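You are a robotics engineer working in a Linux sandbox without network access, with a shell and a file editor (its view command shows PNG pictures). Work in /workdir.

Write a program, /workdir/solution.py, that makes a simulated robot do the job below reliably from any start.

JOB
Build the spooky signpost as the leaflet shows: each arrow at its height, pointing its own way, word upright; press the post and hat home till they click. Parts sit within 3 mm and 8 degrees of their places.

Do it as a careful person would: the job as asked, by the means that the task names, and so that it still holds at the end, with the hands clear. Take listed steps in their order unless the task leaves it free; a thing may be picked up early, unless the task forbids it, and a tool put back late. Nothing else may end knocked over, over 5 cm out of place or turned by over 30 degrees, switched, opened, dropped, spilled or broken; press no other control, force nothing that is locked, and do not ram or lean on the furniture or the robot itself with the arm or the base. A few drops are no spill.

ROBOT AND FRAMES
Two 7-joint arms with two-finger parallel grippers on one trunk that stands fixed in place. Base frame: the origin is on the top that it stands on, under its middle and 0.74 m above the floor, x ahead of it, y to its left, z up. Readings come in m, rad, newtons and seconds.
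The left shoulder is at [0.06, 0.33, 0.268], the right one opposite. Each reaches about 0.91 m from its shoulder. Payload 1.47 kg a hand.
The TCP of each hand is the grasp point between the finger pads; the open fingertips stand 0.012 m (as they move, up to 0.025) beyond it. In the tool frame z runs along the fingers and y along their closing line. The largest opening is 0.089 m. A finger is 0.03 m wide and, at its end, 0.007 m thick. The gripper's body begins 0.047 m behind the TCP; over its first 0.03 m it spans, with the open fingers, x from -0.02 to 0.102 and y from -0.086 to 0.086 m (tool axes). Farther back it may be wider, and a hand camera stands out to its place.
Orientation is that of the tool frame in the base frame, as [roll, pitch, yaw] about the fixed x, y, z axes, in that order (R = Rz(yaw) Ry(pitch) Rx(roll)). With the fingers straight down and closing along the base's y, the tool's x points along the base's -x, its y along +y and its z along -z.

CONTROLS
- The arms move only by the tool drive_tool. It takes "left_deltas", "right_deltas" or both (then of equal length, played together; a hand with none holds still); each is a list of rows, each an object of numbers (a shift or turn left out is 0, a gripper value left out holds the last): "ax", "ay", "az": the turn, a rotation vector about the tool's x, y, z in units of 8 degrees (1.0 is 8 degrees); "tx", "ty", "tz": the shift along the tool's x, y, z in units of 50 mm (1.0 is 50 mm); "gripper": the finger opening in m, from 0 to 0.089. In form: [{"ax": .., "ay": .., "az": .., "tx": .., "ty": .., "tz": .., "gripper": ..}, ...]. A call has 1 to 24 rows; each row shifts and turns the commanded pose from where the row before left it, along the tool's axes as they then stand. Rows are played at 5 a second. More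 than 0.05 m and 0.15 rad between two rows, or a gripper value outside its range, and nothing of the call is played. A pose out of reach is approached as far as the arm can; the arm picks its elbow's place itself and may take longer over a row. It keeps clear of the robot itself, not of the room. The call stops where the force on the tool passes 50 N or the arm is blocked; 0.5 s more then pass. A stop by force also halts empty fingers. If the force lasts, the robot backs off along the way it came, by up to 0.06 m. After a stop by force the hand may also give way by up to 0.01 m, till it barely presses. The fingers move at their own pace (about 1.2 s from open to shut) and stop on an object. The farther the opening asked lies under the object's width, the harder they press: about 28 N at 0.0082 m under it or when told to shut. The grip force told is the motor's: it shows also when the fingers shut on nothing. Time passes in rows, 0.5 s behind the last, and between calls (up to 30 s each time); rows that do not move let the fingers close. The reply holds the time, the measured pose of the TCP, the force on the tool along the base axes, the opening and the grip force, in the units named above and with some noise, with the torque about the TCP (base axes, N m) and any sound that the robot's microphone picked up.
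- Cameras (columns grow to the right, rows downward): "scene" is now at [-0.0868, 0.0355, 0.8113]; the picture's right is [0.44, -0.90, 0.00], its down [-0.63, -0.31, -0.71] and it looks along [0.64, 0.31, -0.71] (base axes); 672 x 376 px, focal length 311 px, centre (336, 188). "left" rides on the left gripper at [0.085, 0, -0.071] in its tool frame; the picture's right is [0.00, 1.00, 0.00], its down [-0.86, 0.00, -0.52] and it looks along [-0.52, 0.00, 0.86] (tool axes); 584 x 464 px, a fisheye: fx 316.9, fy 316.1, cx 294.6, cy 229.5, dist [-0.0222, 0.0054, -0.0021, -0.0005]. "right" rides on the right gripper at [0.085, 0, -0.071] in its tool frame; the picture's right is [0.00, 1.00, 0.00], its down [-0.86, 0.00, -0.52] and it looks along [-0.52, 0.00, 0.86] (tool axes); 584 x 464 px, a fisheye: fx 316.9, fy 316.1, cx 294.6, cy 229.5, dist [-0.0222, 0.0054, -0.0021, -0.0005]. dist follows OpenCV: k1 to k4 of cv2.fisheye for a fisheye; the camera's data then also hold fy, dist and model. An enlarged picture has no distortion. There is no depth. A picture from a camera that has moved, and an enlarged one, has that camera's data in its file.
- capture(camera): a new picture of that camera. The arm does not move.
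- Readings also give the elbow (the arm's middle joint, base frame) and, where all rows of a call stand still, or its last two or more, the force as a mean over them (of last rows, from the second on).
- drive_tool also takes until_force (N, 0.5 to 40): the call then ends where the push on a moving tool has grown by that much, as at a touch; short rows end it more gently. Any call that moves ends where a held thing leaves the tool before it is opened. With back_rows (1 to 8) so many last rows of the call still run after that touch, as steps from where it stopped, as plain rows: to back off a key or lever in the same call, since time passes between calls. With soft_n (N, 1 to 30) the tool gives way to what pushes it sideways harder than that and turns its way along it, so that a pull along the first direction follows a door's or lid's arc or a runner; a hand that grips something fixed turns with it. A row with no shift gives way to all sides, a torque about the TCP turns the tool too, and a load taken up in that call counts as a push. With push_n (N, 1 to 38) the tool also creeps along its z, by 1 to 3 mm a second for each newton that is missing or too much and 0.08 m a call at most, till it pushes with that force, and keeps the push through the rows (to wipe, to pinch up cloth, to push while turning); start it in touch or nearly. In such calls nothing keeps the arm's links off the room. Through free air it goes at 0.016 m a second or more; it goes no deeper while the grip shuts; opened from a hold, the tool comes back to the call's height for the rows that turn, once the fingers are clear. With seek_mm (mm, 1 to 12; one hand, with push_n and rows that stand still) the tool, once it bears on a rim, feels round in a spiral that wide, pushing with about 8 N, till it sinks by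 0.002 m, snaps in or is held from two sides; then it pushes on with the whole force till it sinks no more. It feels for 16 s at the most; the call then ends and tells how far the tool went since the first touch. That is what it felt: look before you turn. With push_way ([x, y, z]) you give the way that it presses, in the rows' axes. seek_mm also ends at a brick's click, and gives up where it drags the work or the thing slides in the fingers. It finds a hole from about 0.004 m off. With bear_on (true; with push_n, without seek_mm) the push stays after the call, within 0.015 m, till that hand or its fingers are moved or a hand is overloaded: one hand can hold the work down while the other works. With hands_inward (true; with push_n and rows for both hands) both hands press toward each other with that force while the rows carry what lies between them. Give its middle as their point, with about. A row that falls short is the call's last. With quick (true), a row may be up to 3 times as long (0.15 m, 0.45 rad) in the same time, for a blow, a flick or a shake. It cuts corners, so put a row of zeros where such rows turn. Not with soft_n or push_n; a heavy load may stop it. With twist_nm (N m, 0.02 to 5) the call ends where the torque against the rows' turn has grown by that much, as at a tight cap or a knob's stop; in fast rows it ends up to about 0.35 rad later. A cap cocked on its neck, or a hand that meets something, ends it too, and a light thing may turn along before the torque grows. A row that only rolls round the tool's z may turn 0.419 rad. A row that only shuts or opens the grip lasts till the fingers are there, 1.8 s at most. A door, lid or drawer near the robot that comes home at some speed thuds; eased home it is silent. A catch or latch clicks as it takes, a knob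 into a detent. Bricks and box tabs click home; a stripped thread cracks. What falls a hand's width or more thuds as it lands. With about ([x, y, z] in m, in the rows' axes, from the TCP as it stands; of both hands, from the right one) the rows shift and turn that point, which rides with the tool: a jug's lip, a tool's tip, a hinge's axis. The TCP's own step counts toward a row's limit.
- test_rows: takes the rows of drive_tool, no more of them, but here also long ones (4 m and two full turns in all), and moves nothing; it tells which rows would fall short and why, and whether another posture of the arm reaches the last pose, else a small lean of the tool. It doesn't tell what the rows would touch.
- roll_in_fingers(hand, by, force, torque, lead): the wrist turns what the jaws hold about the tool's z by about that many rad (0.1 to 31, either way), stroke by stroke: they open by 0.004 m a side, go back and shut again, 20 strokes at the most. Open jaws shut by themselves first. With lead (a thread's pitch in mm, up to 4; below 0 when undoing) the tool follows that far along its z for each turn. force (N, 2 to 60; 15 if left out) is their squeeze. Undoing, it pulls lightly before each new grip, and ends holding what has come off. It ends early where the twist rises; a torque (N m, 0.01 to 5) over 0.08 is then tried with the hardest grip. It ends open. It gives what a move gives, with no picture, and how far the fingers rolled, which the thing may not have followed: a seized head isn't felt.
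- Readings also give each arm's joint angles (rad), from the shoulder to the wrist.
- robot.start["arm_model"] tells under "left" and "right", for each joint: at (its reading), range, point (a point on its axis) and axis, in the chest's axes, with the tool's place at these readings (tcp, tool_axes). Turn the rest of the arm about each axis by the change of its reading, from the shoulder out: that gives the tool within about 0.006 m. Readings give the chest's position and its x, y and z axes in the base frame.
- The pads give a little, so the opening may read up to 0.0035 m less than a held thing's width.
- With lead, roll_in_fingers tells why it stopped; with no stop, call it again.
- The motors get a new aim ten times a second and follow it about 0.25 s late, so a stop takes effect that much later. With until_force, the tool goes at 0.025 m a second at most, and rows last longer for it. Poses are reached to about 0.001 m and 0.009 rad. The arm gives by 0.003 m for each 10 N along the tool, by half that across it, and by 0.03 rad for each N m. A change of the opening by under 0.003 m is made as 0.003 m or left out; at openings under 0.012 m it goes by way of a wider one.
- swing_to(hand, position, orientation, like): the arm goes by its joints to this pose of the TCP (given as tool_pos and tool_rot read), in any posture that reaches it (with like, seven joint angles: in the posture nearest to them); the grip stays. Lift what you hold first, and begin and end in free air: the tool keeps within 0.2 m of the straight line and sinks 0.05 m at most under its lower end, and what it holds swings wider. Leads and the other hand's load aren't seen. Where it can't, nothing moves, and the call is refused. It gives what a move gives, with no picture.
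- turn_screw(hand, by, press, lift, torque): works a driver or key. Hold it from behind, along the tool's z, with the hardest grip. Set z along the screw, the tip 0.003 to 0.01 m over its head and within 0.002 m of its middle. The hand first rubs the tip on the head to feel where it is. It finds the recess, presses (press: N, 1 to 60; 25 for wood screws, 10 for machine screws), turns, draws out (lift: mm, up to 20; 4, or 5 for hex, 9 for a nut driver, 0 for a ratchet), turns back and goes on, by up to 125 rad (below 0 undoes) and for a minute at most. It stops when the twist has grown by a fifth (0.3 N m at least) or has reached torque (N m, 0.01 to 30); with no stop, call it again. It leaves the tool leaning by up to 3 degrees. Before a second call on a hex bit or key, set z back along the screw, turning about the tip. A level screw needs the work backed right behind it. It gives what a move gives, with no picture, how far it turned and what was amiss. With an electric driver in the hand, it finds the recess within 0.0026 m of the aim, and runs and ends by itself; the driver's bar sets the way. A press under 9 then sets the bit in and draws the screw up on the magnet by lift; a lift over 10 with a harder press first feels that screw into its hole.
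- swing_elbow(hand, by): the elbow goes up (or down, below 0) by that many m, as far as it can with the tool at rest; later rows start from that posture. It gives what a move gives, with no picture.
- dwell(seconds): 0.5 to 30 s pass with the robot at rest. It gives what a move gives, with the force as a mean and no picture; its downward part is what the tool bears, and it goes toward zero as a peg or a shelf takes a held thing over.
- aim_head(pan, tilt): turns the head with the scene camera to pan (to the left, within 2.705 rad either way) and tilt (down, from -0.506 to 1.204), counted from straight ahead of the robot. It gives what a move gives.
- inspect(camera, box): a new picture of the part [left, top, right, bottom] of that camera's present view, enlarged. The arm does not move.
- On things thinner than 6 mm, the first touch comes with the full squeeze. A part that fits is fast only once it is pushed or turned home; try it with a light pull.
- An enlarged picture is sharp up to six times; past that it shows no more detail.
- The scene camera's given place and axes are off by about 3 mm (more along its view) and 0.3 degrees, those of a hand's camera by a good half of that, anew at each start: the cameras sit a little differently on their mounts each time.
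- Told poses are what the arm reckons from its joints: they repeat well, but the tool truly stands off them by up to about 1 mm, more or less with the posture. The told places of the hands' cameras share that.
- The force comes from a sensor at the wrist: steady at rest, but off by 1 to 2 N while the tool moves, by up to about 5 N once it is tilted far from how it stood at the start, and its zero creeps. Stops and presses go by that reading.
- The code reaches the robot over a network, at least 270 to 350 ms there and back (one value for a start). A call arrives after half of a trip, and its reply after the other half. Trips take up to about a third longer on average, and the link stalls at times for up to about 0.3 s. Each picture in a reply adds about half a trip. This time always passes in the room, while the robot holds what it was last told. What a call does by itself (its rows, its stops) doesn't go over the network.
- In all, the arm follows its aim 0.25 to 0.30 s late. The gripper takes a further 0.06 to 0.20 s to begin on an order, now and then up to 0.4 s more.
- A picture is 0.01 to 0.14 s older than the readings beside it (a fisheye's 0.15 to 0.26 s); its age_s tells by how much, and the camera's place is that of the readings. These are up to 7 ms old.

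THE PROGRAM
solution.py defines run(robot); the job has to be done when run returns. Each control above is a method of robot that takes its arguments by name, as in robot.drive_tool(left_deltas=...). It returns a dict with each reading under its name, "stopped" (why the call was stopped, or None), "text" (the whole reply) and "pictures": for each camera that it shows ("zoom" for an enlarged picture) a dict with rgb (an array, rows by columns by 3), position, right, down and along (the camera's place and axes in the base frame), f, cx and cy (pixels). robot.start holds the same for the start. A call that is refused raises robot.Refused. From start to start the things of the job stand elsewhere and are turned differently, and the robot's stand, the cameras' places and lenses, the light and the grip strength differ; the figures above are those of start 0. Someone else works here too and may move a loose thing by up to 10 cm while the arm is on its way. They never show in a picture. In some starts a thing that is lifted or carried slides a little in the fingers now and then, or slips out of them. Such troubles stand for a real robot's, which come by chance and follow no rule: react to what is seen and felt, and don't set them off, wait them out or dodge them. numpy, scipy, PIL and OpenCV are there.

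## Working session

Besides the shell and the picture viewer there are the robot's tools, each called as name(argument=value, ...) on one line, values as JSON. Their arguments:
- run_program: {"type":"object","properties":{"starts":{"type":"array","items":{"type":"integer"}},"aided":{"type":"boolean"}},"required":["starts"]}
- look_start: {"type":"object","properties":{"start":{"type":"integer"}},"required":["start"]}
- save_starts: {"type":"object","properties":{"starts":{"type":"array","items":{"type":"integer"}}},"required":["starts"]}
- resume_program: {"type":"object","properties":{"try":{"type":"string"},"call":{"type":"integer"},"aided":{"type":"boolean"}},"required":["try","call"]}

Start 0 reads:
time: 0.0
left_tool_pos: [0.4046, 0.4341, 0.3496]
left_tool_rot: [3.142, 0.0, 3.14]
left_force: [0.0, 0.0, 0.0]
left_moment: [0.0, 0.0, 0.0]
left_grip_width: 0.0889
left_grip_force: 0.0
left_joint angles: [-1.025, -0.49, 0.555, 2.075, 0.251, 1.494, 2.595]
left_elbow: [0.032, 0.2309, 0.548]
right_tool_pos: [0.4622, 0.0274, 0.271]
right_tool_rot: [3.14, 0.002, -3.142]
right_force: [0.0, 0.0, 0.0]
right_moment: [0.0, 0.0, 0.0]
right_grip_width: 0.0889
right_grip_force: 0.0
right_joint angles: [0.569, 0.209, 0.178, 1.663, -0.038, 1.271, -2.388]
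right_elbow: [0.1488, -0.262, 0.544]
chest position: [-0.0, 0.0001, 0.2679]
chest axes: [[1.0, 0.0, 0.0], [0.0, 1.0, 0.0], [0.0, 0.0, 1.0]]
head pan, tilt: [0.452, 0.784]
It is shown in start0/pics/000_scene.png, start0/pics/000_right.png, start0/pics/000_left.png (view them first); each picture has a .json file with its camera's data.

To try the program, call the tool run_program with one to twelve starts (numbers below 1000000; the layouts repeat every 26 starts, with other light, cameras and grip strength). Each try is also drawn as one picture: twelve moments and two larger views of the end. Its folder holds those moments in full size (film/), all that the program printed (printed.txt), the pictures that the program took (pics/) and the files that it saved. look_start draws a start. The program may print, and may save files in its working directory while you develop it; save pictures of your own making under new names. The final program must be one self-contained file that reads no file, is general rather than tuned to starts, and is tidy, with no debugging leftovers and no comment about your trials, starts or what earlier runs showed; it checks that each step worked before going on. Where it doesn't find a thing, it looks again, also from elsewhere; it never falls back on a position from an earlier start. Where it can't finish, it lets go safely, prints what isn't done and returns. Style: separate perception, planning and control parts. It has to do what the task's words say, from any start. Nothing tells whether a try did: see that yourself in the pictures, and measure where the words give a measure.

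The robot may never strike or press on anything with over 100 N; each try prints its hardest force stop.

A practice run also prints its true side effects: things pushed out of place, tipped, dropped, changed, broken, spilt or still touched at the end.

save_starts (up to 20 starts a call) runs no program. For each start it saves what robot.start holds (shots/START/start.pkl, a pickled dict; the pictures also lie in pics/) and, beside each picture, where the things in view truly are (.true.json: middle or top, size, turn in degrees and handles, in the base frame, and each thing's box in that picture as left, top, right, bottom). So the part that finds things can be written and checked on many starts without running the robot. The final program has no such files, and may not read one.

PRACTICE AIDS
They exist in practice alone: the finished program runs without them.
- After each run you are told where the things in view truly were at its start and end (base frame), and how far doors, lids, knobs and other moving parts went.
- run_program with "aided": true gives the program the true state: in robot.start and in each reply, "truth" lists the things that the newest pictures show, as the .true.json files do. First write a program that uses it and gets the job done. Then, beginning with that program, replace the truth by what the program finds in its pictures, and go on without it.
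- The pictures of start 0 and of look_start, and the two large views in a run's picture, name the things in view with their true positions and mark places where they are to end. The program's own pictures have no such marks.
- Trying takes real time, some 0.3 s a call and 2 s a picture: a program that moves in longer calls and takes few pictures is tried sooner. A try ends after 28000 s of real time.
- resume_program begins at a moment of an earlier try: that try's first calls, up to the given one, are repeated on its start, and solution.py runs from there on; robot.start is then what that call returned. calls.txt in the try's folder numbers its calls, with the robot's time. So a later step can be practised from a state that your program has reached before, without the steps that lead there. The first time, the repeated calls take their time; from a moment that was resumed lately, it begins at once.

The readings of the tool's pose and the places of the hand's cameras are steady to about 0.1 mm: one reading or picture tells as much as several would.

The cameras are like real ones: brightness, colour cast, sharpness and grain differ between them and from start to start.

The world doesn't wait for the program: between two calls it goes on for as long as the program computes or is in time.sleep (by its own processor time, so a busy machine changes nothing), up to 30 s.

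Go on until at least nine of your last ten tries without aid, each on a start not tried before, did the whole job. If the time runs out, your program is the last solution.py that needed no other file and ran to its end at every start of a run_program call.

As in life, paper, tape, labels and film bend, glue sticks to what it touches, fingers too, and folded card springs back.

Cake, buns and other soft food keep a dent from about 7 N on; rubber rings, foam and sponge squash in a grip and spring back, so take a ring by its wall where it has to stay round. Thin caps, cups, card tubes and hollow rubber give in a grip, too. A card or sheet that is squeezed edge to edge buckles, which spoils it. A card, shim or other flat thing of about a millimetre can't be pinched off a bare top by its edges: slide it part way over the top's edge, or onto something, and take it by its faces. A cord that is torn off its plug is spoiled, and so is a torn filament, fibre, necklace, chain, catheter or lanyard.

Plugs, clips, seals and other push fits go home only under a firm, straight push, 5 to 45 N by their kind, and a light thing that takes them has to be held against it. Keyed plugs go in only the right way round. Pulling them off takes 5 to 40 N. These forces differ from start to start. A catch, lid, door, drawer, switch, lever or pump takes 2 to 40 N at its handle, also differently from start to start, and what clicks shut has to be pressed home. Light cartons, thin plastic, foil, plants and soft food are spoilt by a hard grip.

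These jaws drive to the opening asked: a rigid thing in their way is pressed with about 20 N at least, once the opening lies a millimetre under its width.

```bash
cd /workdir; ls -laR . | head -50; cat start0/pics/*.json; nproc; free -g; python3 -c "import cv2, numpy, scipy; print(cv2.__version__, numpy.__version__, scipy.__version__)"
```

```text
.:
total 16
drwxr-xr-x  4 agent agent 4096 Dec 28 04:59 .
drwxr-xr-x 22 root  root  4096 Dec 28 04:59 ..
drwxr-xr-x  2 agent agent 4096 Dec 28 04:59 pics
drwxr-xr-x  3 agent agent 4096 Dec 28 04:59 start0

./pics:
total 8
drwxr-xr-x 2 agent agent 4096 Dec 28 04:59 .
drwxr-xr-x 4 agent agent 4096 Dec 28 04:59 ..

./start0:
total 12
drwxr-xr-x 3 agent agent 4096 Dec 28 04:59 .
drwxr-xr-x 4 agent agent 4096 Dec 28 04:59 ..
drwxr-xr-x 2 agent agent 4096 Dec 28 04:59 pics

./start0/pics:
total 1160
drwxr-xr-x 2 agent agent   4096 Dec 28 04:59 .
drwxr-xr-x 3 agent agent   4096 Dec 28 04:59 ..
-rw-r--r-- 1 agent agent    274 Jan  1  1970 000_left.json
-rw-r--r-- 1 agent agent 446965 Jan  1  1970 000_left.png
-rw-r--r-- 1 agent agent    272 Jan  1  1970 000_right.json
-rw-r--r-- 1 agent agent 370893 Jan  1  1970 000_right.png
-rw-r--r-- 1 agent agent    199 Jan  1  1970 000_scene.json
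-rw-r--r-- 1 agent agent 342514 Jan  1  1970 000_scene.png
{"position": [0.3206, 0.4349, 0.4202], "right": [0.0022, 1.0, 0.0006], "down": [0.8554, -0.0023, 0.5181], "along": [0.5181, -0.0007, -0.8554], "f": 316.9, "cx": 294.6, "cy": 229.5, "fy": 316.1, "dist": [-0.0222, 0.0054, -0.0021, -0.0005], "model": "fisheye", "age_s": 0.243}{"position": [0.3772, 0.0267, 0.341], "right": [0.0002, 1.0, 0.0013], "down": [0.8549, -0.0008, 0.5188], "along": [0.5188, 0.0011, -0.8549], "f": 316.9, "cx": 294.6, "cy": 229.5, "fy": 316.1, "dist": [-0.0222, 0.0054, -0.0021, -0.0005], "model": "fisheye", "age_s": 0.174}{"position": [-0.0868, 0.0355, 0.8113], "right": [0.4361, -0.8999, 0.0], "down": [-0.6347, -0.3076, -0.7089], "along": [0.6379, 0.3092, -0.7054], "f": 311.3, "cx": 336.0, "cy": 188.0, "age_s": 0.028}2
               total        used        free      shared  buff/cache   available
Mem:               3           0           3           0           0           3
Swap:              0           0           0
4.12.0 2.3.5 1.16.1
```

View /workdir/start0/pics/000_scene.png

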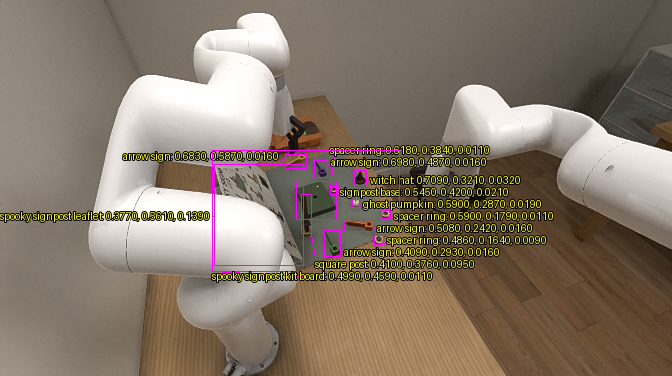

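View /workdir/start0/pics/000_right.png

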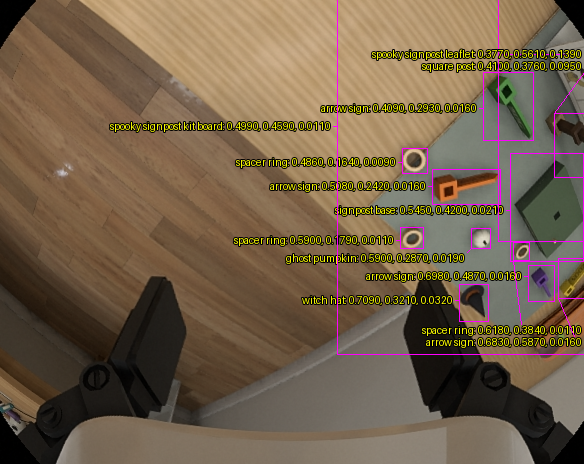

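View /workdir/start0/pics/000_left.png

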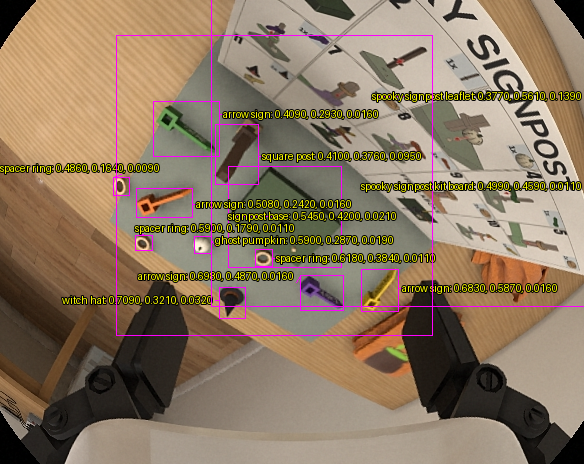

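save_starts(starts=[0,1,2,3,4,5,6,7,8,9,10,11,12])

```text
shots/0: start.pkl, pics/000_scene.true.json, pics/000_right.true.json, pics/000_left.true.json
shots/1: start.pkl, pics/000_scene.true.json, pics/000_right.true.json, pics/000_left.true.json
shots/2: start.pkl, pics/000_scene.true.json, pics/000_right.true.json, pics/000_left.true.json
shots/3: start.pkl, pics/000_scene.true.json, pics/000_right.true.json, pics/000_left.true.json
shots/4: start.pkl, pics/000_scene.true.json, pics/000_right.true.json, pics/000_left.true.json
shots/5: start.pkl, pics/000_scene.true.json, pics/000_right.true.json, pics/000_left.true.json
shots/6: start.pkl, pics/000_scene.true.json, pics/000_right.true.json, pics/000_left.true.json
shots/7: start.pkl, pics/000_scene.true.json, pics/000_right.true.json, pics/000_left.true.json
shots/8: start.pkl, pics/000_scene.true.json, pics/000_right.true.json, pics/000_left.true.json
shots/9: start.pkl, pics/000_scene.true.json, pics/000_right.true.json, pics/000_left.true.json
shots/10: start.pkl, pics/000_scene.true.json, pics/000_right.true.json, pics/000_left.true.json
shots/11: start.pkl, pics/000_scene.true.json, pics/000_right.true.json, pics/000_left.true.json
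shots/12: start.pkl, pics/000_scene.true.json, pics/000_right.true.json, pics/000_left.true.json
```

look_start(start=1)

```text
time: 0.0
left_tool_pos: [0.3677, 0.5249, 0.3107]
left_tool_rot: [3.142, 0.0, -3.14]
left_force: [0.0, 0.0, 0.0]
left_moment: [0.0, 0.0, 0.0]
left_grip_width: 0.0887
left_grip_force: 0.1
left_joint angles: [-0.789, -0.398, 0.185, 2.187, 0.073, 1.347, 2.508]
left_elbow: [0.0201, 0.2759, 0.558]
right_tool_pos: [0.5008, 0.0294, 0.2704]
right_tool_rot: [3.141, -0.002, 3.141]
right_force: [0.0, 0.0, 0.0]
right_moment: [0.0, 0.0, 0.0]
right_grip_width: 0.0887
right_grip_force: 0.1
right_joint angles: [0.48, 0.328, 0.248, 1.508, -0.08, 1.316, -2.405]
right_elbow: [0.181, -0.253, 0.529]
chest position: [0.0002, 0.0001, 0.268]
chest axes: [[1.0, 0.0002, 0.0], [-0.0002, 1.0, 0.0], [0.0, 0.0, 1.0]]
head pan, tilt: [0.246, 0.925]
pictures: runs/002_start1/pics/000_scene.png, runs/002_start1/pics/000_right.png, runs/002_start1/pics/000_left.png
```

```bash
cd /workdir; ls shots/0 shots/0/pics; cat shots/0/pics/000_left.true.json; python3 -c "
import pickle
s=pickle.load(open('shots/0/start.pkl','rb'))
for k,v in s.items():
    if k=='pictures':
        for c,p in v.items(): print(c,{kk:(vv if kk!='rgb' else vv.shape) for kk,vv in p.items()})
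    else: print(k,repr(v))
"
```

```text
shots/0:
pics
start.pkl

shots/0/pics:
000_left.json
000_left.png
000_left.true.json
000_right.json
000_right.png
000_right.true.json
000_scene.json
000_scene.png
000_scene.true.json
{"time_s": 0.0, "things": [{"name": "signpost base", "centre": [0.545, 0.42, 0.021], "size": [0.132, 0.098, 0.029], "yaw": 50.0, "tilt": 0, "foot_top_z": [0.006, 0.035], "box": [228, 166, 341, 267]}, {"name": "ghost pumpkin", "centre": [0.59, 0.287, 0.019], "size": [0.028, 0.028, 0.025], "yaw": 106.0, "tilt": 0, "foot_top_z": [0.006, 0.031], "box": [194, 236, 211, 253]}, {"name": "arrow sign", "centre": [0.409, 0.293, 0.016], "size": [0.092, 0.024, 0.02], "yaw": 49.0, "tilt": 0, "foot_top_z": [0.006, 0.026], "box": [153, 101, 219, 156]}, {"name": "spacer ring", "centre": [0.59, 0.179, 0.011], "size": [0.027, 0.027, 0.01], "yaw": -32.0, "tilt": 0, "foot_top_z": [0.006, 0.016], "box": [135, 235, 152, 250]}, {"name": "arrow sign", "centre": [0.698, 0.487, 0.016], "size": [0.092, 0.024, 0.02], "yaw": 50.0, "tilt": 0, "foot_top_z": [0.006, 0.026], "box": [300, 275, 343, 310]}, {"name": "spacer ring", "centre": [0.486, 0.164, 0.009], "size": [0.027, 0.027, 0.01], "yaw": -60.0, "tilt": 21, "foot_top_z": [-0.002, 0.02], "box": [113, 177, 129, 195]}, {"name": "arrow sign", "centre": [0.508, 0.242, 0.016], "size": [0.092, 0.024, 0.02], "yaw": 106.0, "tilt": 0, "foot_top_z": [0.006, 0.026], "box": [136, 188, 192, 217]}, {"name": "spacer ring", "centre": [0.618, 0.384, 0.011], "size": [0.027, 0.027, 0.01], "yaw": 126.0, "tilt": 0, "foot_top_z": [0.006, 0.016], "box": [255, 249, 272, 266]}, {"name": "arrow sign", "centre": [0.683, 0.587, 0.016], "size": [0.092, 0.024, 0.02], "yaw": 155.0, "tilt": 0, "foot_top_z": [0.006, 0.026], "box": [361, 269, 398, 311]}, {"name":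 "square post", "centre": [0.41, 0.376, 0.095], "size": [0.022, 0.022, 0.178], "yaw": 50.0, "tilt": 0, "foot_top_z": [0.006, 0.184], "box": [215, 124, 258, 184]}, {"name": "witch hat", "centre": [0.709, 0.321, 0.032], "size": [0.046, 0.046, 0.052], "yaw": -93.0, "tilt": 0, "foot_top_z": [0.006, 0.058], "box": [219, 287, 245, 318]}, {"name": "spooky signpost leaflet", "centre": [0.377, 0.561, 0.139], "size": [0.42, 0.193, 0.265], "yaw": 50.0, "tilt": 0, "foot_top_z": [0.006, 0.271], "box": [211, -118, 603, 306]}, {"name": "spooky signpost kit board", "centre": [0.499, 0.459, 0.011], "size": [0.46, 0.52, 0.022], "yaw": 50.0, "tilt": 0, "foot_top_z": [0.0, 0.022], "box": [116, 35, 432, 335]}]}stopped None
text 'time: 0.0\nleft_tool_pos: [0.4046, 0.4341, 0.3496]\nleft_tool_rot: [3.142, 0.0, 3.14]\nleft_force: [0.0, 0.0, 0.0]\nleft_moment: [0.0, 0.0, 0.0]\nleft_grip_width: 0.0889\nleft_grip_force: 0.0\nleft_joint angles: [-1.025, -0.49, 0.555, 2.075, 0.251, 1.494, 2.595]\nleft_elbow: [0.032, 0.2309, 0.548]\nright_tool_pos: [0.4622, 0.0274, 0.271]\nright_tool_rot: [3.14, 0.002, -3.142]\nright_force: [0.0, 0.0, 0.0]\nright_moment: [0.0, 0.0, 0.0]\nright_grip_width: 0.0889\nright_grip_force: 0.0\nright_joint angles: [0.569, 0.209, 0.178, 1.663, -0.038, 1.271, -2.388]\nright_elbow: [0.1488, -0.262, 0.544]\nchest position: [-0.0, 0.0001, 0.2679]\nchest axes: [[1.0, 0.0, 0.0], [0.0, 1.0, 0.0], [0.0, 0.0, 1.0]]\nhead pan, tilt: [0.452, 0.784]'
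time 0.0
left_tool_pos [0.4046, 0.4341, 0.3496]
left_tool_rot [3.142, 0.0, 3.14]
left_force [0.0, 0.0, 0.0]
left_moment [0.0, 0.0, 0.0]
left_grip_width 0.0889
left_grip_force 0.0
left_joint angles [-1.025, -0.49, 0.555, 2.075, 0.251, 1.494, 2.595]
left_elbow [0.032, 0.2309, 0.548]
right_tool_pos [0.4622, 0.0274, 0.271]
right_tool_rot [3.14, 0.002, -3.142]
right_force [0.0, 0.0, 0.0]
right_moment [0.0, 0.0, 0.0]
right_grip_width 0.0889
right_grip_force 0.0
right_joint angles [0.569, 0.209, 0.178, 1.663, -0.038, 1.271, -2.388]
right_elbow [0.1488, -0.262, 0.544]
chest position [-0.0, 0.0001, 0.2679]
chest axes [[1.0, 0.0, 0.0], [0.0, 1.0, 0.0], [0.0, 0.0, 1.0]]
head pan, tilt [0.452, 0.784]
scene {'position': array([-0.0868,  0.0355,  0.8113]), 'right': array([ 0.4361, -0.8999,  0.    ]), 'down': array([-0.6347, -0.3076, -0.7089]), 'along': array([ 0.6379,  0.3092, -0.7054]), 'f': 311.3, 'cx': 336.0, 'cy': 188.0, 'age_s': 0.028, 'rgb': (376, 672, 3)}
right {'position': array([0.3772, 0.0267, 0.341 ]), 'right': array([2.0e-04, 1.0e+00, 1.3e-03]), 'down': array([ 8.549e-01, -8.000e-04,  5.188e-01]), 'along': array([ 0.5188,  0.0011, -0.8549]), 'f': 316.9, 'cx': 294.6, 'cy': 229.5, 'fy': 316.1, 'dist': array([-0.0222,  0.0054, -0.0021, -0.0005]), 'model': 'fisheye', 'age_s': 0.174, 'rgb': (464, 584, 3)}
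left {'position': array([0.3206, 0.4349, 0.4202]), 'right': array([2.2e-03, 1.0e+00, 6.0e-04]), 'down': array([ 0.8554, -0.0023,  0.5181]), 'along': array([ 5.181e-01, -7.000e-04, -8.554e-01]), 'f': 316.9, 'cx': 294.6, 'cy': 229.5, 'fy': 316.1, 'dist': array([-0.0222,  0.0054, -0.0021, -0.0005]), 'model': 'fisheye', 'age_s': 0.243, 'rgb': (464, 584, 3)}
arm_model {'left': {'at': [-1.02538, -0.49044, 0.55501, 2.07537, 0.25133, 1.49435, 2.59478], 'range': [[-3.05433, 3.05433], [-2.02458, 2.05949], [-3.05433, 3.05433], [-0.05236, 3.15905], [-3.05433, 3.05433], [-1.65806, 3.10669], [-3.05433, 3.05433]], 'point': [[0.06, 0.33, 0.0], [0.06, 0.33, 0.0], [-0.0116, 0.212, 0.2585], [0.0325, 0.2313, 0.2795], [0.3395, 0.3946, 0.3284], [0.3395, 0.3946, 0.3284], [0.4045, 0.434, 0.2314]], 'axis': [[0.0, 0.0, -1.0], [-0.8549, 0.5188, 0.0], [0.2444, 0.4027, -0.8821], [-0.4855, 0.8383, 0.2482], [-0.853, -0.5164, 0.0759], [-0.5179, 0.8554, 0.0002], [-0.0003, -0.0004, 1.0]], 'slides': [False, False, False, False, False, False, False], 'tcp': [0.4045, 0.4341, 0.0816], 'tool_axes': [[-1.0, 0.0024, -0.0003], [0.0024, 1.0, 0.0004], [0.0003, 0.0004, -1.0]]}, 'right': {'at': [0.56828, 0.20944, 0.1775, 1.66278, -0.0384, 1.27112, -2.38796], 'range': [[-3.05433, 3.05433], [-2.02458, 2.05949], [-3.05433, 3.05433], [-0.05236, 3.15905], [-3.05433, 3.05433], [-1.65806, 3.10669], [-3.05433, 3.05433]], 'point': [[0.06, -0.33, 0.0], [0.06, -0.33, 0.0], [0.1113, -0.2972, 0.2866], [0.1489, -0.2622, 0.2759], [0.4064, -0.0248, 0.2494], [0.4064, -0.0248, 0.2494], [0.4619, 0.0273, 0.1525]], 'axis': [[0.0, 0.0, 1.0], [-0.5383, 0.8428, 0.0], [0.1752, 0.1119, 0.9782], [-0.6754, 0.7366, 0.0367], [0.6973, 0.6539, -0.2936], [-0.6841, 0.7294, 0.0001], [0.0011, 0.0012, -1.0]], 'slides': [False, False, False, False, False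, False, False], 'tcp': [0.4621, 0.0274, 0.0027], 'tool_axes': [[-1.0, 0.0003, -0.0011], [0.0003, 1.0, 0.0012], [0.0011, 0.0012, -1.0]]}}
```

View /workdir/runs/002_start1/pics/000_scene.png

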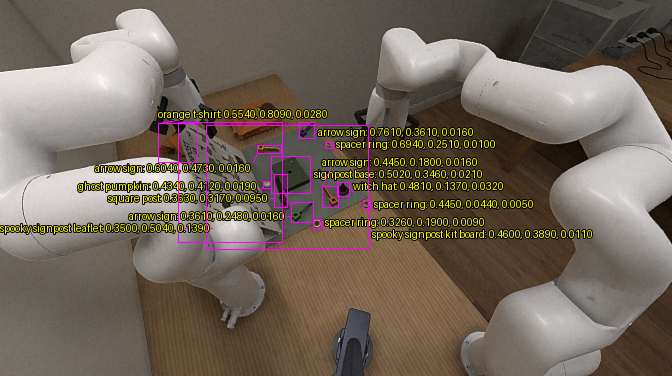

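View /workdir/shots/0/pics/000_left.png

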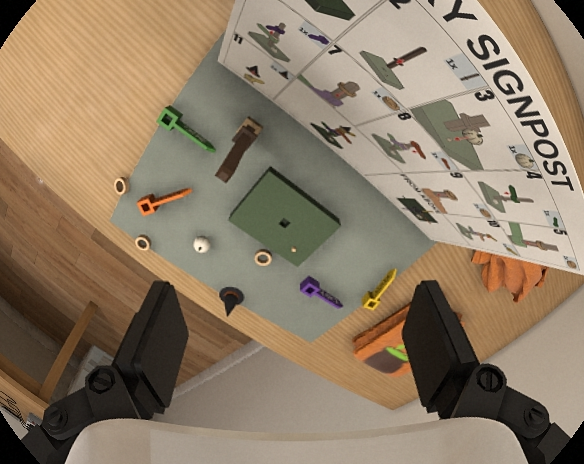

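save_starts(starts=[13,14,15,16,17,18,19,20,21,22,23,24,25])

```text
shots/13: start.pkl, pics/000_scene.true.json, pics/000_right.true.json, pics/000_left.true.json
shots/14: start.pkl, pics/000_scene.true.json, pics/000_right.true.json, pics/000_left.true.json
shots/15: start.pkl, pics/000_scene.true.json, pics/000_right.true.json, pics/000_left.true.json
shots/16: start.pkl, pics/000_scene.true.json, pics/000_right.true.json, pics/000_left.true.json
shots/17: start.pkl, pics/000_scene.true.json, pics/000_right.true.json, pics/000_left.true.json
shots/18: start.pkl, pics/000_scene.true.json, pics/000_right.true.json, pics/000_left.true.json
shots/19: start.pkl, pics/000_scene.true.json, pics/000_right.true.json, pics/000_left.true.json
shots/20: start.pkl, pics/000_scene.true.json, pics/000_right.true.json, pics/000_left.true.json
shots/21: start.pkl, pics/000_scene.true.json, pics/000_right.true.json, pics/000_left.true.json
shots/22: start.pkl, pics/000_scene.true.json, pics/000_right.true.json, pics/000_left.true.json
shots/23: start.pkl, pics/000_scene.true.json, pics/000_right.true.json, pics/000_left.true.json
shots/24: start.pkl, pics/000_scene.true.json, pics/000_right.true.json, pics/000_left.true.json
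shots/25: start.pkl, pics/000_scene.true.json, pics/000_right.true.json, pics/000_left.true.json
```

```bash
cd /workdir; cat > summ.py <<'E'
import json,pickle,glob,sys
for s in range(26):
    try: st=pickle.load(open(f'shots/{s}/start.pkl','rb'))
    except: continue
    th={}
    for c in ['scene','left','right']:
        for t in json.load(open(f'shots/{s}/pics/000_{c}.true.json'))['things']:
            th[(t['name'],tuple(t['centre']))]=t
    print('== start',s,'L',st['left_tool_pos'],'R',st['right_tool_pos'],st['head pan, tilt'])
    for k in sorted(th):
        t=th[k]; print('   ',t['name'][:22].ljust(22),t['centre'],t['size'],t['yaw'],t['tilt'],t['foot_top_z'],{a:b for a,b in t.items() if a not in('name','centre','size','yaw','tilt','foot_top_z','box')} or '')
E
python3 summ.py | head -150
```

```text
== start 0 L [0.4046, 0.4341, 0.3496] R [0.4622, 0.0274, 0.271] [0.452, 0.784]
    arrow sign             [0.409, 0.293, 0.016] [0.092, 0.024, 0.02] 49.0 0 [0.006, 0.026] 
    arrow sign             [0.508, 0.242, 0.016] [0.092, 0.024, 0.02] 106.0 0 [0.006, 0.026] 
    arrow sign             [0.683, 0.587, 0.016] [0.092, 0.024, 0.02] 155.0 0 [0.006, 0.026] 
    arrow sign             [0.698, 0.487, 0.016] [0.092, 0.024, 0.02] 50.0 0 [0.006, 0.026] 
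    ghost pumpkin          [0.59, 0.287, 0.019] [0.028, 0.028, 0.025] 106.0 0 [0.006, 0.031] 
    signpost base          [0.545, 0.42, 0.021] [0.132, 0.098, 0.029] 50.0 0 [0.006, 0.035] 
    spacer ring            [0.486, 0.164, 0.009] [0.027, 0.027, 0.01] -60.0 21 [-0.002, 0.02] 
    spacer ring            [0.59, 0.179, 0.011] [0.027, 0.027, 0.01] -32.0 0 [0.006, 0.016] 
    spacer ring            [0.618, 0.384, 0.011] [0.027, 0.027, 0.01] 126.0 0 [0.006, 0.016] 
    spooky signpost kit bo [0.499, 0.459, 0.011] [0.46, 0.52, 0.022] 50.0 0 [0.0, 0.022] 
    spooky signpost leafle [0.377, 0.561, 0.139] [0.42, 0.193, 0.265] 50.0 0 [0.006, 0.271] 
    square post            [0.41, 0.376, 0.095] [0.022, 0.022, 0.178] 50.0 0 [0.006, 0.184] 
    witch hat              [0.709, 0.321, 0.032] [0.046, 0.046, 0.052] -93.0 0 [0.006, 0.058] 
== start 1 L [0.3677, 0.5249, 0.3107] R [0.5008, 0.0294, 0.2704] [0.246, 0.925]
    arrow sign             [0.361, 0.248, 0.016] [0.092, 0.024, 0.02] -29.0 0 [0.006, 0.026] 
    arrow sign             [0.445, 0.18, 0.016] [0.092, 0.024, 0.02] 44.0 0 [0.006, 0.026] 
    arrow sign             [0.604, 0.473, 0.016] [0.092, 0.024, 0.02] -80.0 0 [0.006, 0.026] 
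    arrow sign             [0.761, 0.361, 0.016] [0.092, 0.024, 0.02] -18.0 0 [0.006, 0.026] 
    ghost pumpkin          [0.434, 0.412, 0.019] [0.028, 0.028, 0.025] 42.0 0 [0.006, 0.031] Traceback (most recent call last):
  File "/workdir/summ.py", line 11, in <module>
    t=th[k]; print('   ',t['name'][:22].ljust(22),t['centre'],t['size'],t['yaw'],t['tilt'],t['foot_top_z'],{a:b for a,b in t.items() if a not in('name','centre','size','yaw','tilt','foot_top_z','box')} or '')
                                                              ~^^^^^^^^
KeyError: 'size'
```

```bash
cd /workdir; sed -i "s/t\['centre'\],t\['size'\],t\['yaw'\],t\['tilt'\],t\['foot_top_z'\]/t.get('centre'),t.get('size'),t.get('yaw'),t.get('tilt'),t.get('foot_top_z')/; s/tuple(t\['centre'\])/tuple(t.get('centre',[0]))/" summ.py; python3 summ.py > summ.txt; grep -v -E "arrow|spacer|ghost|witch" summ.txt
```

```text
== start 0 L [0.4046, 0.4341, 0.3496] R [0.4622, 0.0274, 0.271] [0.452, 0.784]
    signpost base          [0.545, 0.42, 0.021] [0.132, 0.098, 0.029] 50.0 0 [0.006, 0.035] 
    spooky signpost kit bo [0.499, 0.459, 0.011] [0.46, 0.52, 0.022] 50.0 0 [0.0, 0.022] 
    spooky signpost leafle [0.377, 0.561, 0.139] [0.42, 0.193, 0.265] 50.0 0 [0.006, 0.271] 
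    square post            [0.41, 0.376, 0.095] [0.022, 0.022, 0.178] 50.0 0 [0.006, 0.184] 
== start 1 L [0.3677, 0.5249, 0.3107] R [0.5008, 0.0294, 0.2704] [0.246, 0.925]
    orange t-shirt         [0.554, 0.809, 0.028] None None None None {'corners': [[0.563, 0.689, 0.013], [0.643, 0.876, 0.011], [0.505, 0.925, 0.007], [0.48, 0.741, 0.038]], 'top_z': 0.073, 'own_corners': [[0.586, 0.751, 0.002], [0.627, 0.833, 0.002], [0.625, 0.874, 0.001], [0.527, 0.719, 0.001]], 'lies_open': 0.2, 'neck': [0.498, 0.894, 0.002]}
    signpost base          [0.502, 0.346, 0.021] [0.132, 0.098, 0.029] 44.0 0 [0.006, 0.035] 
    spooky signpost kit bo [0.46, 0.389, 0.011] [0.46, 0.52, 0.022] 44.0 0 [0.0, 0.022] 
    spooky signpost leafle [0.35, 0.504, 0.139] [0.42, 0.193, 0.265] 44.0 0 [0.006, 0.271] 
    square post            [0.363, 0.317, 0.095] [0.022, 0.022, 0.178] 44.0 0 [0.006, 0.184] 
== start 2 L [0.3963, 0.4606, 0.2696] R [0.4557, 0.0811, 0.2646] [0.761, 0.876]
    signpost base          [0.565, 0.41, 0.021] [0.132, 0.098, 0.029] 50.0 0 [0.006, 0.035] 
    spooky signpost kit bo [0.519, 0.449, 0.011] [0.46, 0.52, 0.022] 50.0 0 [0.0, 0.022] 
    spooky signpost leafle [0.398, 0.552, 0.139] [0.42, 0.193, 0.265] 50.0 0 [0.006, 0.271] 
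    square post            [0.43, 0.367, 0.095] [0.022, 0.022, 0.178] 50.0 0 [0.006, 0.184] 
== start 3 L [0.3321, 0.5017, 0.3587] R [0.4555, 0.0816, 0.2607] [0.454, 0.841]
    signpost base          [0.533, 0.433, 0.021] [0.132, 0.098, 0.029] 44.0 0 [0.006, 0.035] 
    spooky signpost kit bo [0.492, 0.476, 0.011] [0.46, 0.52, 0.022] 44.0 0 [0.0, 0.022] 
    spooky signpost leafle [0.381, 0.59, 0.139] [0.42, 0.193, 0.265] 44.0 0 [0.006, 0.271] 
    square post            [0.395, 0.404, 0.095] [0.022, 0.022, 0.178] 44.0 0 [0.006, 0.184] 
== start 4 L [0.3848, 0.5134, 0.2886] R [0.3883, 0.0479, 0.2876] [0.501, 0.874]
    signpost base          [0.527, 0.432, 0.021] [0.132, 0.098, 0.029] 43.0 0 [0.006, 0.035] 
    spooky signpost kit bo [0.486, 0.476, 0.011] [0.46, 0.52, 0.022] 43.0 0 [0.0, 0.022] 
    spooky signpost leafle [0.378, 0.592, 0.139] [0.42, 0.193, 0.265] 43.0 0 [0.006, 0.271] 
    square post            [0.388, 0.405, 0.095] [0.022, 0.022, 0.178] 43.0 0 [0.006, 0.184] 
== start 5 L [0.4296, 0.4756, 0.2776] R [0.3902, 0.0336, 0.2804] [0.335, 0.855]
    signpost base          [0.536, 0.421, 0.021] [0.132, 0.098, 0.029] 44.0 0 [0.006, 0.035] 
    spooky signpost kit bo [0.495, 0.464, 0.011] [0.46, 0.52, 0.022] 44.0 0 [0.0, 0.022] 
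    spooky signpost leafle [0.384, 0.578, 0.139] [0.42, 0.193, 0.265] 44.0 0 [0.006, 0.271] 
    square post            [0.398, 0.391, 0.095] [0.022, 0.022, 0.178] 44.0 0 [0.006, 0.184] 
== start 6 L [0.3661, 0.5263, 0.3589] R [0.4626, 0.0211, 0.2748] [0.403, 0.826]
    signpost base          [0.547, 0.435, 0.021] [0.132, 0.098, 0.029] 45.0 0 [0.006, 0.035] 
    spooky signpost kit bo [0.504, 0.477, 0.011] [0.46, 0.52, 0.022] 45.0 0 [0.0, 0.022] 
    spooky signpost leafle [0.391, 0.589, 0.139] [0.42, 0.193, 0.265] 45.0 0 [0.006, 0.271] 
    square post            [0.409, 0.403, 0.095] [0.022, 0.022, 0.178] 45.0 0 [0.006, 0.184] 
== start 7 L [0.3755, 0.5194, 0.3217] R [0.3902, 0.0296, 0.3557] [0.754, 0.84]
    signpost base          [0.527, 0.44, 0.021] [0.132, 0.098, 0.029] 42.0 0 [0.006, 0.035] 
    spooky signpost kit bo [0.487, 0.485, 0.011] [0.46, 0.52, 0.022] 42.0 0 [0.0, 0.022] 
    spooky signpost leafle [0.381, 0.603, 0.139] [0.42, 0.193, 0.265] 42.0 0 [0.006, 0.271] 
    square post            [0.388, 0.416, 0.095] [0.022, 0.022, 0.178] 42.0 0 [0.006, 0.184] 
== start 8 L [0.3604, 0.5306, 0.3198] R [0.3867, 0.0598, 0.3075] [0.305, 0.906]
    signpost base          [0.522, 0.411, 0.021] [0.132, 0.098, 0.029] 49.0 0 [0.006, 0.035] 
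    spooky signpost kit bo [0.477, 0.451, 0.011] [0.46, 0.52, 0.022] 49.0 0 [0.0, 0.022] 
    spooky signpost leafle [0.357, 0.555, 0.139] [0.42, 0.193, 0.265] 49.0 0 [0.006, 0.271] 
    square post            [0.387, 0.37, 0.095] [0.022, 0.022, 0.178] 49.0 0 [0.006, 0.184] 
== start 9 L [0.4217, 0.4628, 0.327] R [0.4537, 0.0909, 0.2956] [0.499, 0.859]
    signpost base          [0.564, 0.409, 0.021] [0.132, 0.098, 0.029] 45.0 0 [0.006, 0.035] 
    spooky signpost kit bo [0.522, 0.451, 0.011] [0.46, 0.52, 0.022] 45.0 0 [0.0, 0.022] 
    spooky signpost leafle [0.41, 0.563, 0.139] [0.42, 0.193, 0.265] 45.0 0 [0.006, 0.271] 
    square post            [0.426, 0.377, 0.095] [0.022, 0.022, 0.178] 45.0 0 [0.006, 0.184] 
== start 10 L [0.3835, 0.5402, 0.3189] R [0.4586, 0.0644, 0.2519] [0.616, 0.845]
    signpost base          [0.564, 0.409, 0.021] [0.132, 0.098, 0.029] 45.0 0 [0.006, 0.035] 
    spooky signpost kit bo [0.522, 0.451, 0.011] [0.46, 0.52, 0.022] 45.0 0 [0.0, 0.022] 
    spooky signpost leafle [0.41, 0.563, 0.139] [0.42, 0.193, 0.265] 45.0 0 [0.006, 0.271] 
    square post            [0.426, 0.377, 0.095] [0.022, 0.022, 0.178] 45.0 0 [0.006, 0.184] 
== start 11 L [0.4243, 0.5132, 0.3498] R [0.5127, 0.004, 0.2717] [0.4, 0.887]
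    signpost base          [0.516, 0.385, 0.021] [0.132, 0.098, 0.029] 47.0 0 [0.006, 0.035] 
    spooky signpost kit bo [0.472, 0.426, 0.011] [0.46, 0.52, 0.022] 47.0 0 [0.0, 0.022] 
    spooky signpost leafle [0.357, 0.536, 0.139] [0.42, 0.193, 0.265] 47.0 0 [0.006, 0.271] 
    square post            [0.379, 0.35, 0.095] [0.022, 0.022, 0.178] 47.0 0 [0.006, 0.184] 
== start 12 L [0.3702, 0.4112, 0.3344] R [0.4616, 0.0312, 0.2778] [0.716, 0.906]
    signpost base          [0.518, 0.39, 0.021] [0.132, 0.098, 0.029] 43.0 0 [0.006, 0.035] 
    spooky signpost kit bo [0.477, 0.433, 0.011] [0.46, 0.52, 0.022] 43.0 0 [0.0, 0.022] 
    spooky signpost leafle [0.368, 0.549, 0.139] [0.42, 0.193, 0.265] 43.0 0 [0.006, 0.271] 
    square post            [0.379, 0.362, 0.095] [0.022, 0.022, 0.178] 43.0 0 [0.006, 0.184] 
== start 13 L [0.4095, 0.4926, 0.2661] R [0.4622, 0.0301, 0.2591] [0.321, 0.873]
    signpost base          [0.542, 0.404, 0.021] [0.132, 0.098, 0.029] 46.0 0 [0.006, 0.035] 
    spooky signpost kit bo [0.498, 0.446, 0.011] [0.46, 0.52, 0.022] 46.0 0 [0.0, 0.022] 
    spooky signpost leafle [0.384, 0.555, 0.139] [0.42, 0.193, 0.265] 46.0 0 [0.006, 0.271] 
    square post            [0.404, 0.369, 0.095] [0.022, 0.022, 0.178] 46.0 0 [0.006, 0.184] 
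== start 14 L [0.4292, 0.4763, 0.2733] R [0.389, 0.0445, 0.331] [0.363, 0.888]
    signpost base          [0.52, 0.404, 0.021] [0.132, 0.098, 0.029] 45.0 0 [0.006, 0.035] 
    spooky signpost kit bo [0.478, 0.447, 0.011] [0.46, 0.52, 0.022] 45.0 0 [0.0, 0.022] 
    spooky signpost leafle [0.365, 0.559, 0.139] [0.42, 0.193, 0.265] 45.0 0 [0.006, 0.271] 
    square post            [0.382, 0.373, 0.095] [0.022, 0.022, 0.178] 45.0 0 [0.006, 0.184] 
== start 15 L [0.3308, 0.4326, 0.3589] R [0.3902, 0.0348, 0.2946] [0.52, 0.686]
    signpost base          [0.542, 0.419, 0.021] [0.132, 0.098, 0.029] 48.0 0 [0.006, 0.035] 
    spooky signpost kit bo [0.497, 0.459, 0.011] [0.46, 0.52, 0.022] 48.0 0 [0.0, 0.022] 
    spooky signpost leafle [0.379, 0.565, 0.139] [0.42, 0.193, 0.265] 48.0 0 [0.006, 0.271] 
    square post            [0.406, 0.38, 0.095] [0.022, 0.022, 0.178] 48.0 0 [0.006, 0.184] 
== start 16 L [0.4474, 0.4627, 0.2689] R [0.39, 0.0373, 0.2805] [0.487, 0.677]
    signpost base          [0.569, 0.405, 0.021] [0.132, 0.098, 0.029] 45.0 0 [0.006, 0.035] 
    spooky signpost kit bo [0.527, 0.447, 0.011] [0.46, 0.52, 0.022] 45.0 0 [0.0, 0.022] 
    spooky signpost leafle [0.414, 0.559, 0.139] [0.42, 0.193, 0.265] 45.0 0 [0.006, 0.271] 
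    square post            [0.431, 0.373, 0.095] [0.022, 0.022, 0.178] 45.0 0 [0.006, 0.184] 
== start 17 L [0.3996, 0.5005, 0.2635] R [0.39, 0.0371, 0.2892] [0.258, 0.867]
    signpost base          [0.565, 0.414, 0.021] [0.132, 0.098, 0.029] 44.0 0 [0.006, 0.035] 
    spooky signpost kit bo [0.523, 0.457, 0.011] [0.46, 0.52, 0.022] 44.0 0 [0.0, 0.022] 
    spooky signpost leafle [0.412, 0.571, 0.139] [0.42, 0.193, 0.265] 44.0 0 [0.006, 0.271] 
    square post            [0.427, 0.384, 0.095] [0.022, 0.022, 0.178] 44.0 0 [0.006, 0.184] 
== start 18 L [0.3395, 0.4741, 0.3591] R [0.3883, 0.0516, 0.2852] [0.367, 0.84]
    signpost base          [0.582, 0.405, 0.021] [0.132, 0.098, 0.029] 43.0 0 [0.006, 0.035] 
    spooky signpost kit bo [0.541, 0.449, 0.011] [0.46, 0.52, 0.022] 43.0 0 [0.0, 0.022] 
    spooky signpost leafle [0.432, 0.565, 0.139] [0.42, 0.193, 0.265] 43.0 0 [0.006, 0.271] 
    square post            [0.443, 0.378, 0.095] [0.022, 0.022, 0.178] 43.0 0 [0.006, 0.184] 
== start 19 L [0.3692, 0.5236, 0.3128] R [0.3881, 0.0525, 0.2883] [0.571, 0.855]
    signpost base          [0.524, 0.402, 0.021] [0.132, 0.098, 0.029] 45.0 0 [0.006, 0.035] 
    spooky signpost kit bo [0.481, 0.444, 0.011] [0.46, 0.52, 0.022] 45.0 0 [0.0, 0.022] 
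    spooky signpost leafle [0.369, 0.556, 0.139] [0.42, 0.193, 0.265] 45.0 0 [0.006, 0.271] 
    square post            [0.386, 0.37, 0.095] [0.022, 0.022, 0.178] 45.0 0 [0.006, 0.184] 
== start 20 L [0.3459, 0.5152, 0.3585] R [0.3883, 0.0522, 0.2979] [0.7, 0.887]
    signpost base          [0.564, 0.409, 0.021] [0.132, 0.098, 0.029] 45.0 0 [0.006, 0.035] 
    spooky signpost kit bo [0.522, 0.451, 0.011] [0.46, 0.52, 0.022] 45.0 0 [0.0, 0.022] 
    spooky signpost leafle [0.41, 0.563, 0.139] [0.42, 0.193, 0.265] 45.0 0 [0.006, 0.271] 
    square post            [0.426, 0.377, 0.095] [0.022, 0.022, 0.178] 45.0 0 [0.006, 0.184] 
== start 21 L [0.4378, 0.475, 0.3522] R [0.3835, 0.0778, 0.3439] [0.487, 0.853]
    signpost base          [0.55, 0.4, 0.021] [0.132, 0.098, 0.029] 45.0 0 [0.006, 0.035] 
    spooky signpost kit bo [0.508, 0.443, 0.011] [0.46, 0.52, 0.022] 45.0 0 [0.0, 0.022] 
    spooky signpost leafle [0.397, 0.556, 0.139] [0.42, 0.193, 0.265] 45.0 0 [0.006, 0.271] 
    square post            [0.412, 0.369, 0.095] [0.022, 0.022, 0.178] 45.0 0 [0.006, 0.184] 
== start 22 L [0.3257, 0.4557, 0.359] R [0.3899, 0.0399, 0.3111] [0.417, 0.836]
    signpost base          [0.566, 0.395, 0.021] [0.132, 0.098, 0.029] 47.0 0 [0.006, 0.035] 
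    spooky signpost kit bo [0.522, 0.436, 0.011] [0.46, 0.52, 0.022] 47.0 0 [0.0, 0.022] 
    spooky signpost leafle [0.407, 0.545, 0.139] [0.42, 0.193, 0.265] 47.0 0 [0.006, 0.271] 
    square post            [0.429, 0.359, 0.095] [0.022, 0.022, 0.178] 47.0 0 [0.006, 0.184] 
== start 23 L [0.3531, 0.5077, 0.3542] R [0.3894, 0.0424, 0.3153] [0.445, 0.833]
    signpost base          [0.552, 0.428, 0.021] [0.132, 0.098, 0.029] 49.0 0 [0.006, 0.035] 
    spooky signpost kit bo [0.507, 0.467, 0.011] [0.46, 0.52, 0.022] 49.0 0 [0.0, 0.022] 
    spooky signpost leafle [0.387, 0.572, 0.139] [0.42, 0.193, 0.265] 49.0 0 [0.006, 0.271] 
    square post            [0.416, 0.387, 0.095] [0.022, 0.022, 0.178] 49.0 0 [0.006, 0.184] 
== start 24 L [0.3234, 0.4253, 0.3587] R [0.3904, 0.0296, 0.353] [0.38, 0.862]
    signpost base          [0.527, 0.399, 0.021] [0.132, 0.098, 0.029] 55.0 0 [0.006, 0.035] 
    spooky signpost kit bo [0.478, 0.434, 0.011] [0.46, 0.52, 0.022] 55.0 0 [0.0, 0.022] 
    spooky signpost leafle [0.349, 0.526, 0.139] [0.42, 0.193, 0.265] 55.0 0 [0.006, 0.271] 
    square post            [0.396, 0.345, 0.095] [0.022, 0.022, 0.178] 55.0 0 [0.006, 0.184] 
== start 25 L [0.4054, 0.4963, 0.2628] R [0.3887, 0.0482, 0.3384] [0.49, 0.819]
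    signpost base          [0.564, 0.418, 0.021] [0.132, 0.098, 0.029] 46.0 0 [0.006, 0.035] 
    spooky signpost kit bo [0.521, 0.459, 0.011] [0.46, 0.52, 0.022] 46.0 0 [0.0, 0.022] 
    spooky signpost leafle [0.407, 0.57, 0.139] [0.42, 0.193, 0.265] 46.0 0 [0.006, 0.271] 
    square post            [0.426, 0.384, 0.095] [0.022, 0.022, 0.178] 46.0 0 [0.006, 0.184] 
```

```bash
cd /workdir; cat > mont.py <<'E'
import sys,cv2,numpy as np
def montage(files,cols,out,scale=1.0):
    ims=[cv2.imread(f) if isinstance(f,str) else f for f in files]
    ims=[cv2.resize(i,None,fx=scale,fy=scale,interpolation=cv2.INTER_AREA if scale<1 else cv2.INTER_CUBIC) for i in ims]
    h=max(i.shape[0] for i in ims); w=max(i.shape[1] for i in ims)
    rows=(len(ims)+cols-1)//cols
    M=np.zeros((rows*h,cols*w,3),np.uint8)
    for k,i in enumerate(ims):
        M[k//cols*h:k//cols*h+i.shape[0],k%cols*w:k%cols*w+i.shape[1]]=i
    cv2.imwrite(out,M)
if __name__=='__main__':
    montage(sys.argv[4:],int(sys.argv[1]),sys.argv[3],float(sys.argv[2]))
E
mkdir -p v; python3 mont.py 3 1 v/l1.png $(for i in 1 2 3 4 5 6 7 8 9; do echo shots/$i/pics/000_left.png; done);  python3 mont.py 3 1 v/s1.png $(for i in 1 2 3 4 5 6 7 8 9 10 11 12; do echo shots/$i/pics/000_scene.png; done)
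```

```text
(no output)
```

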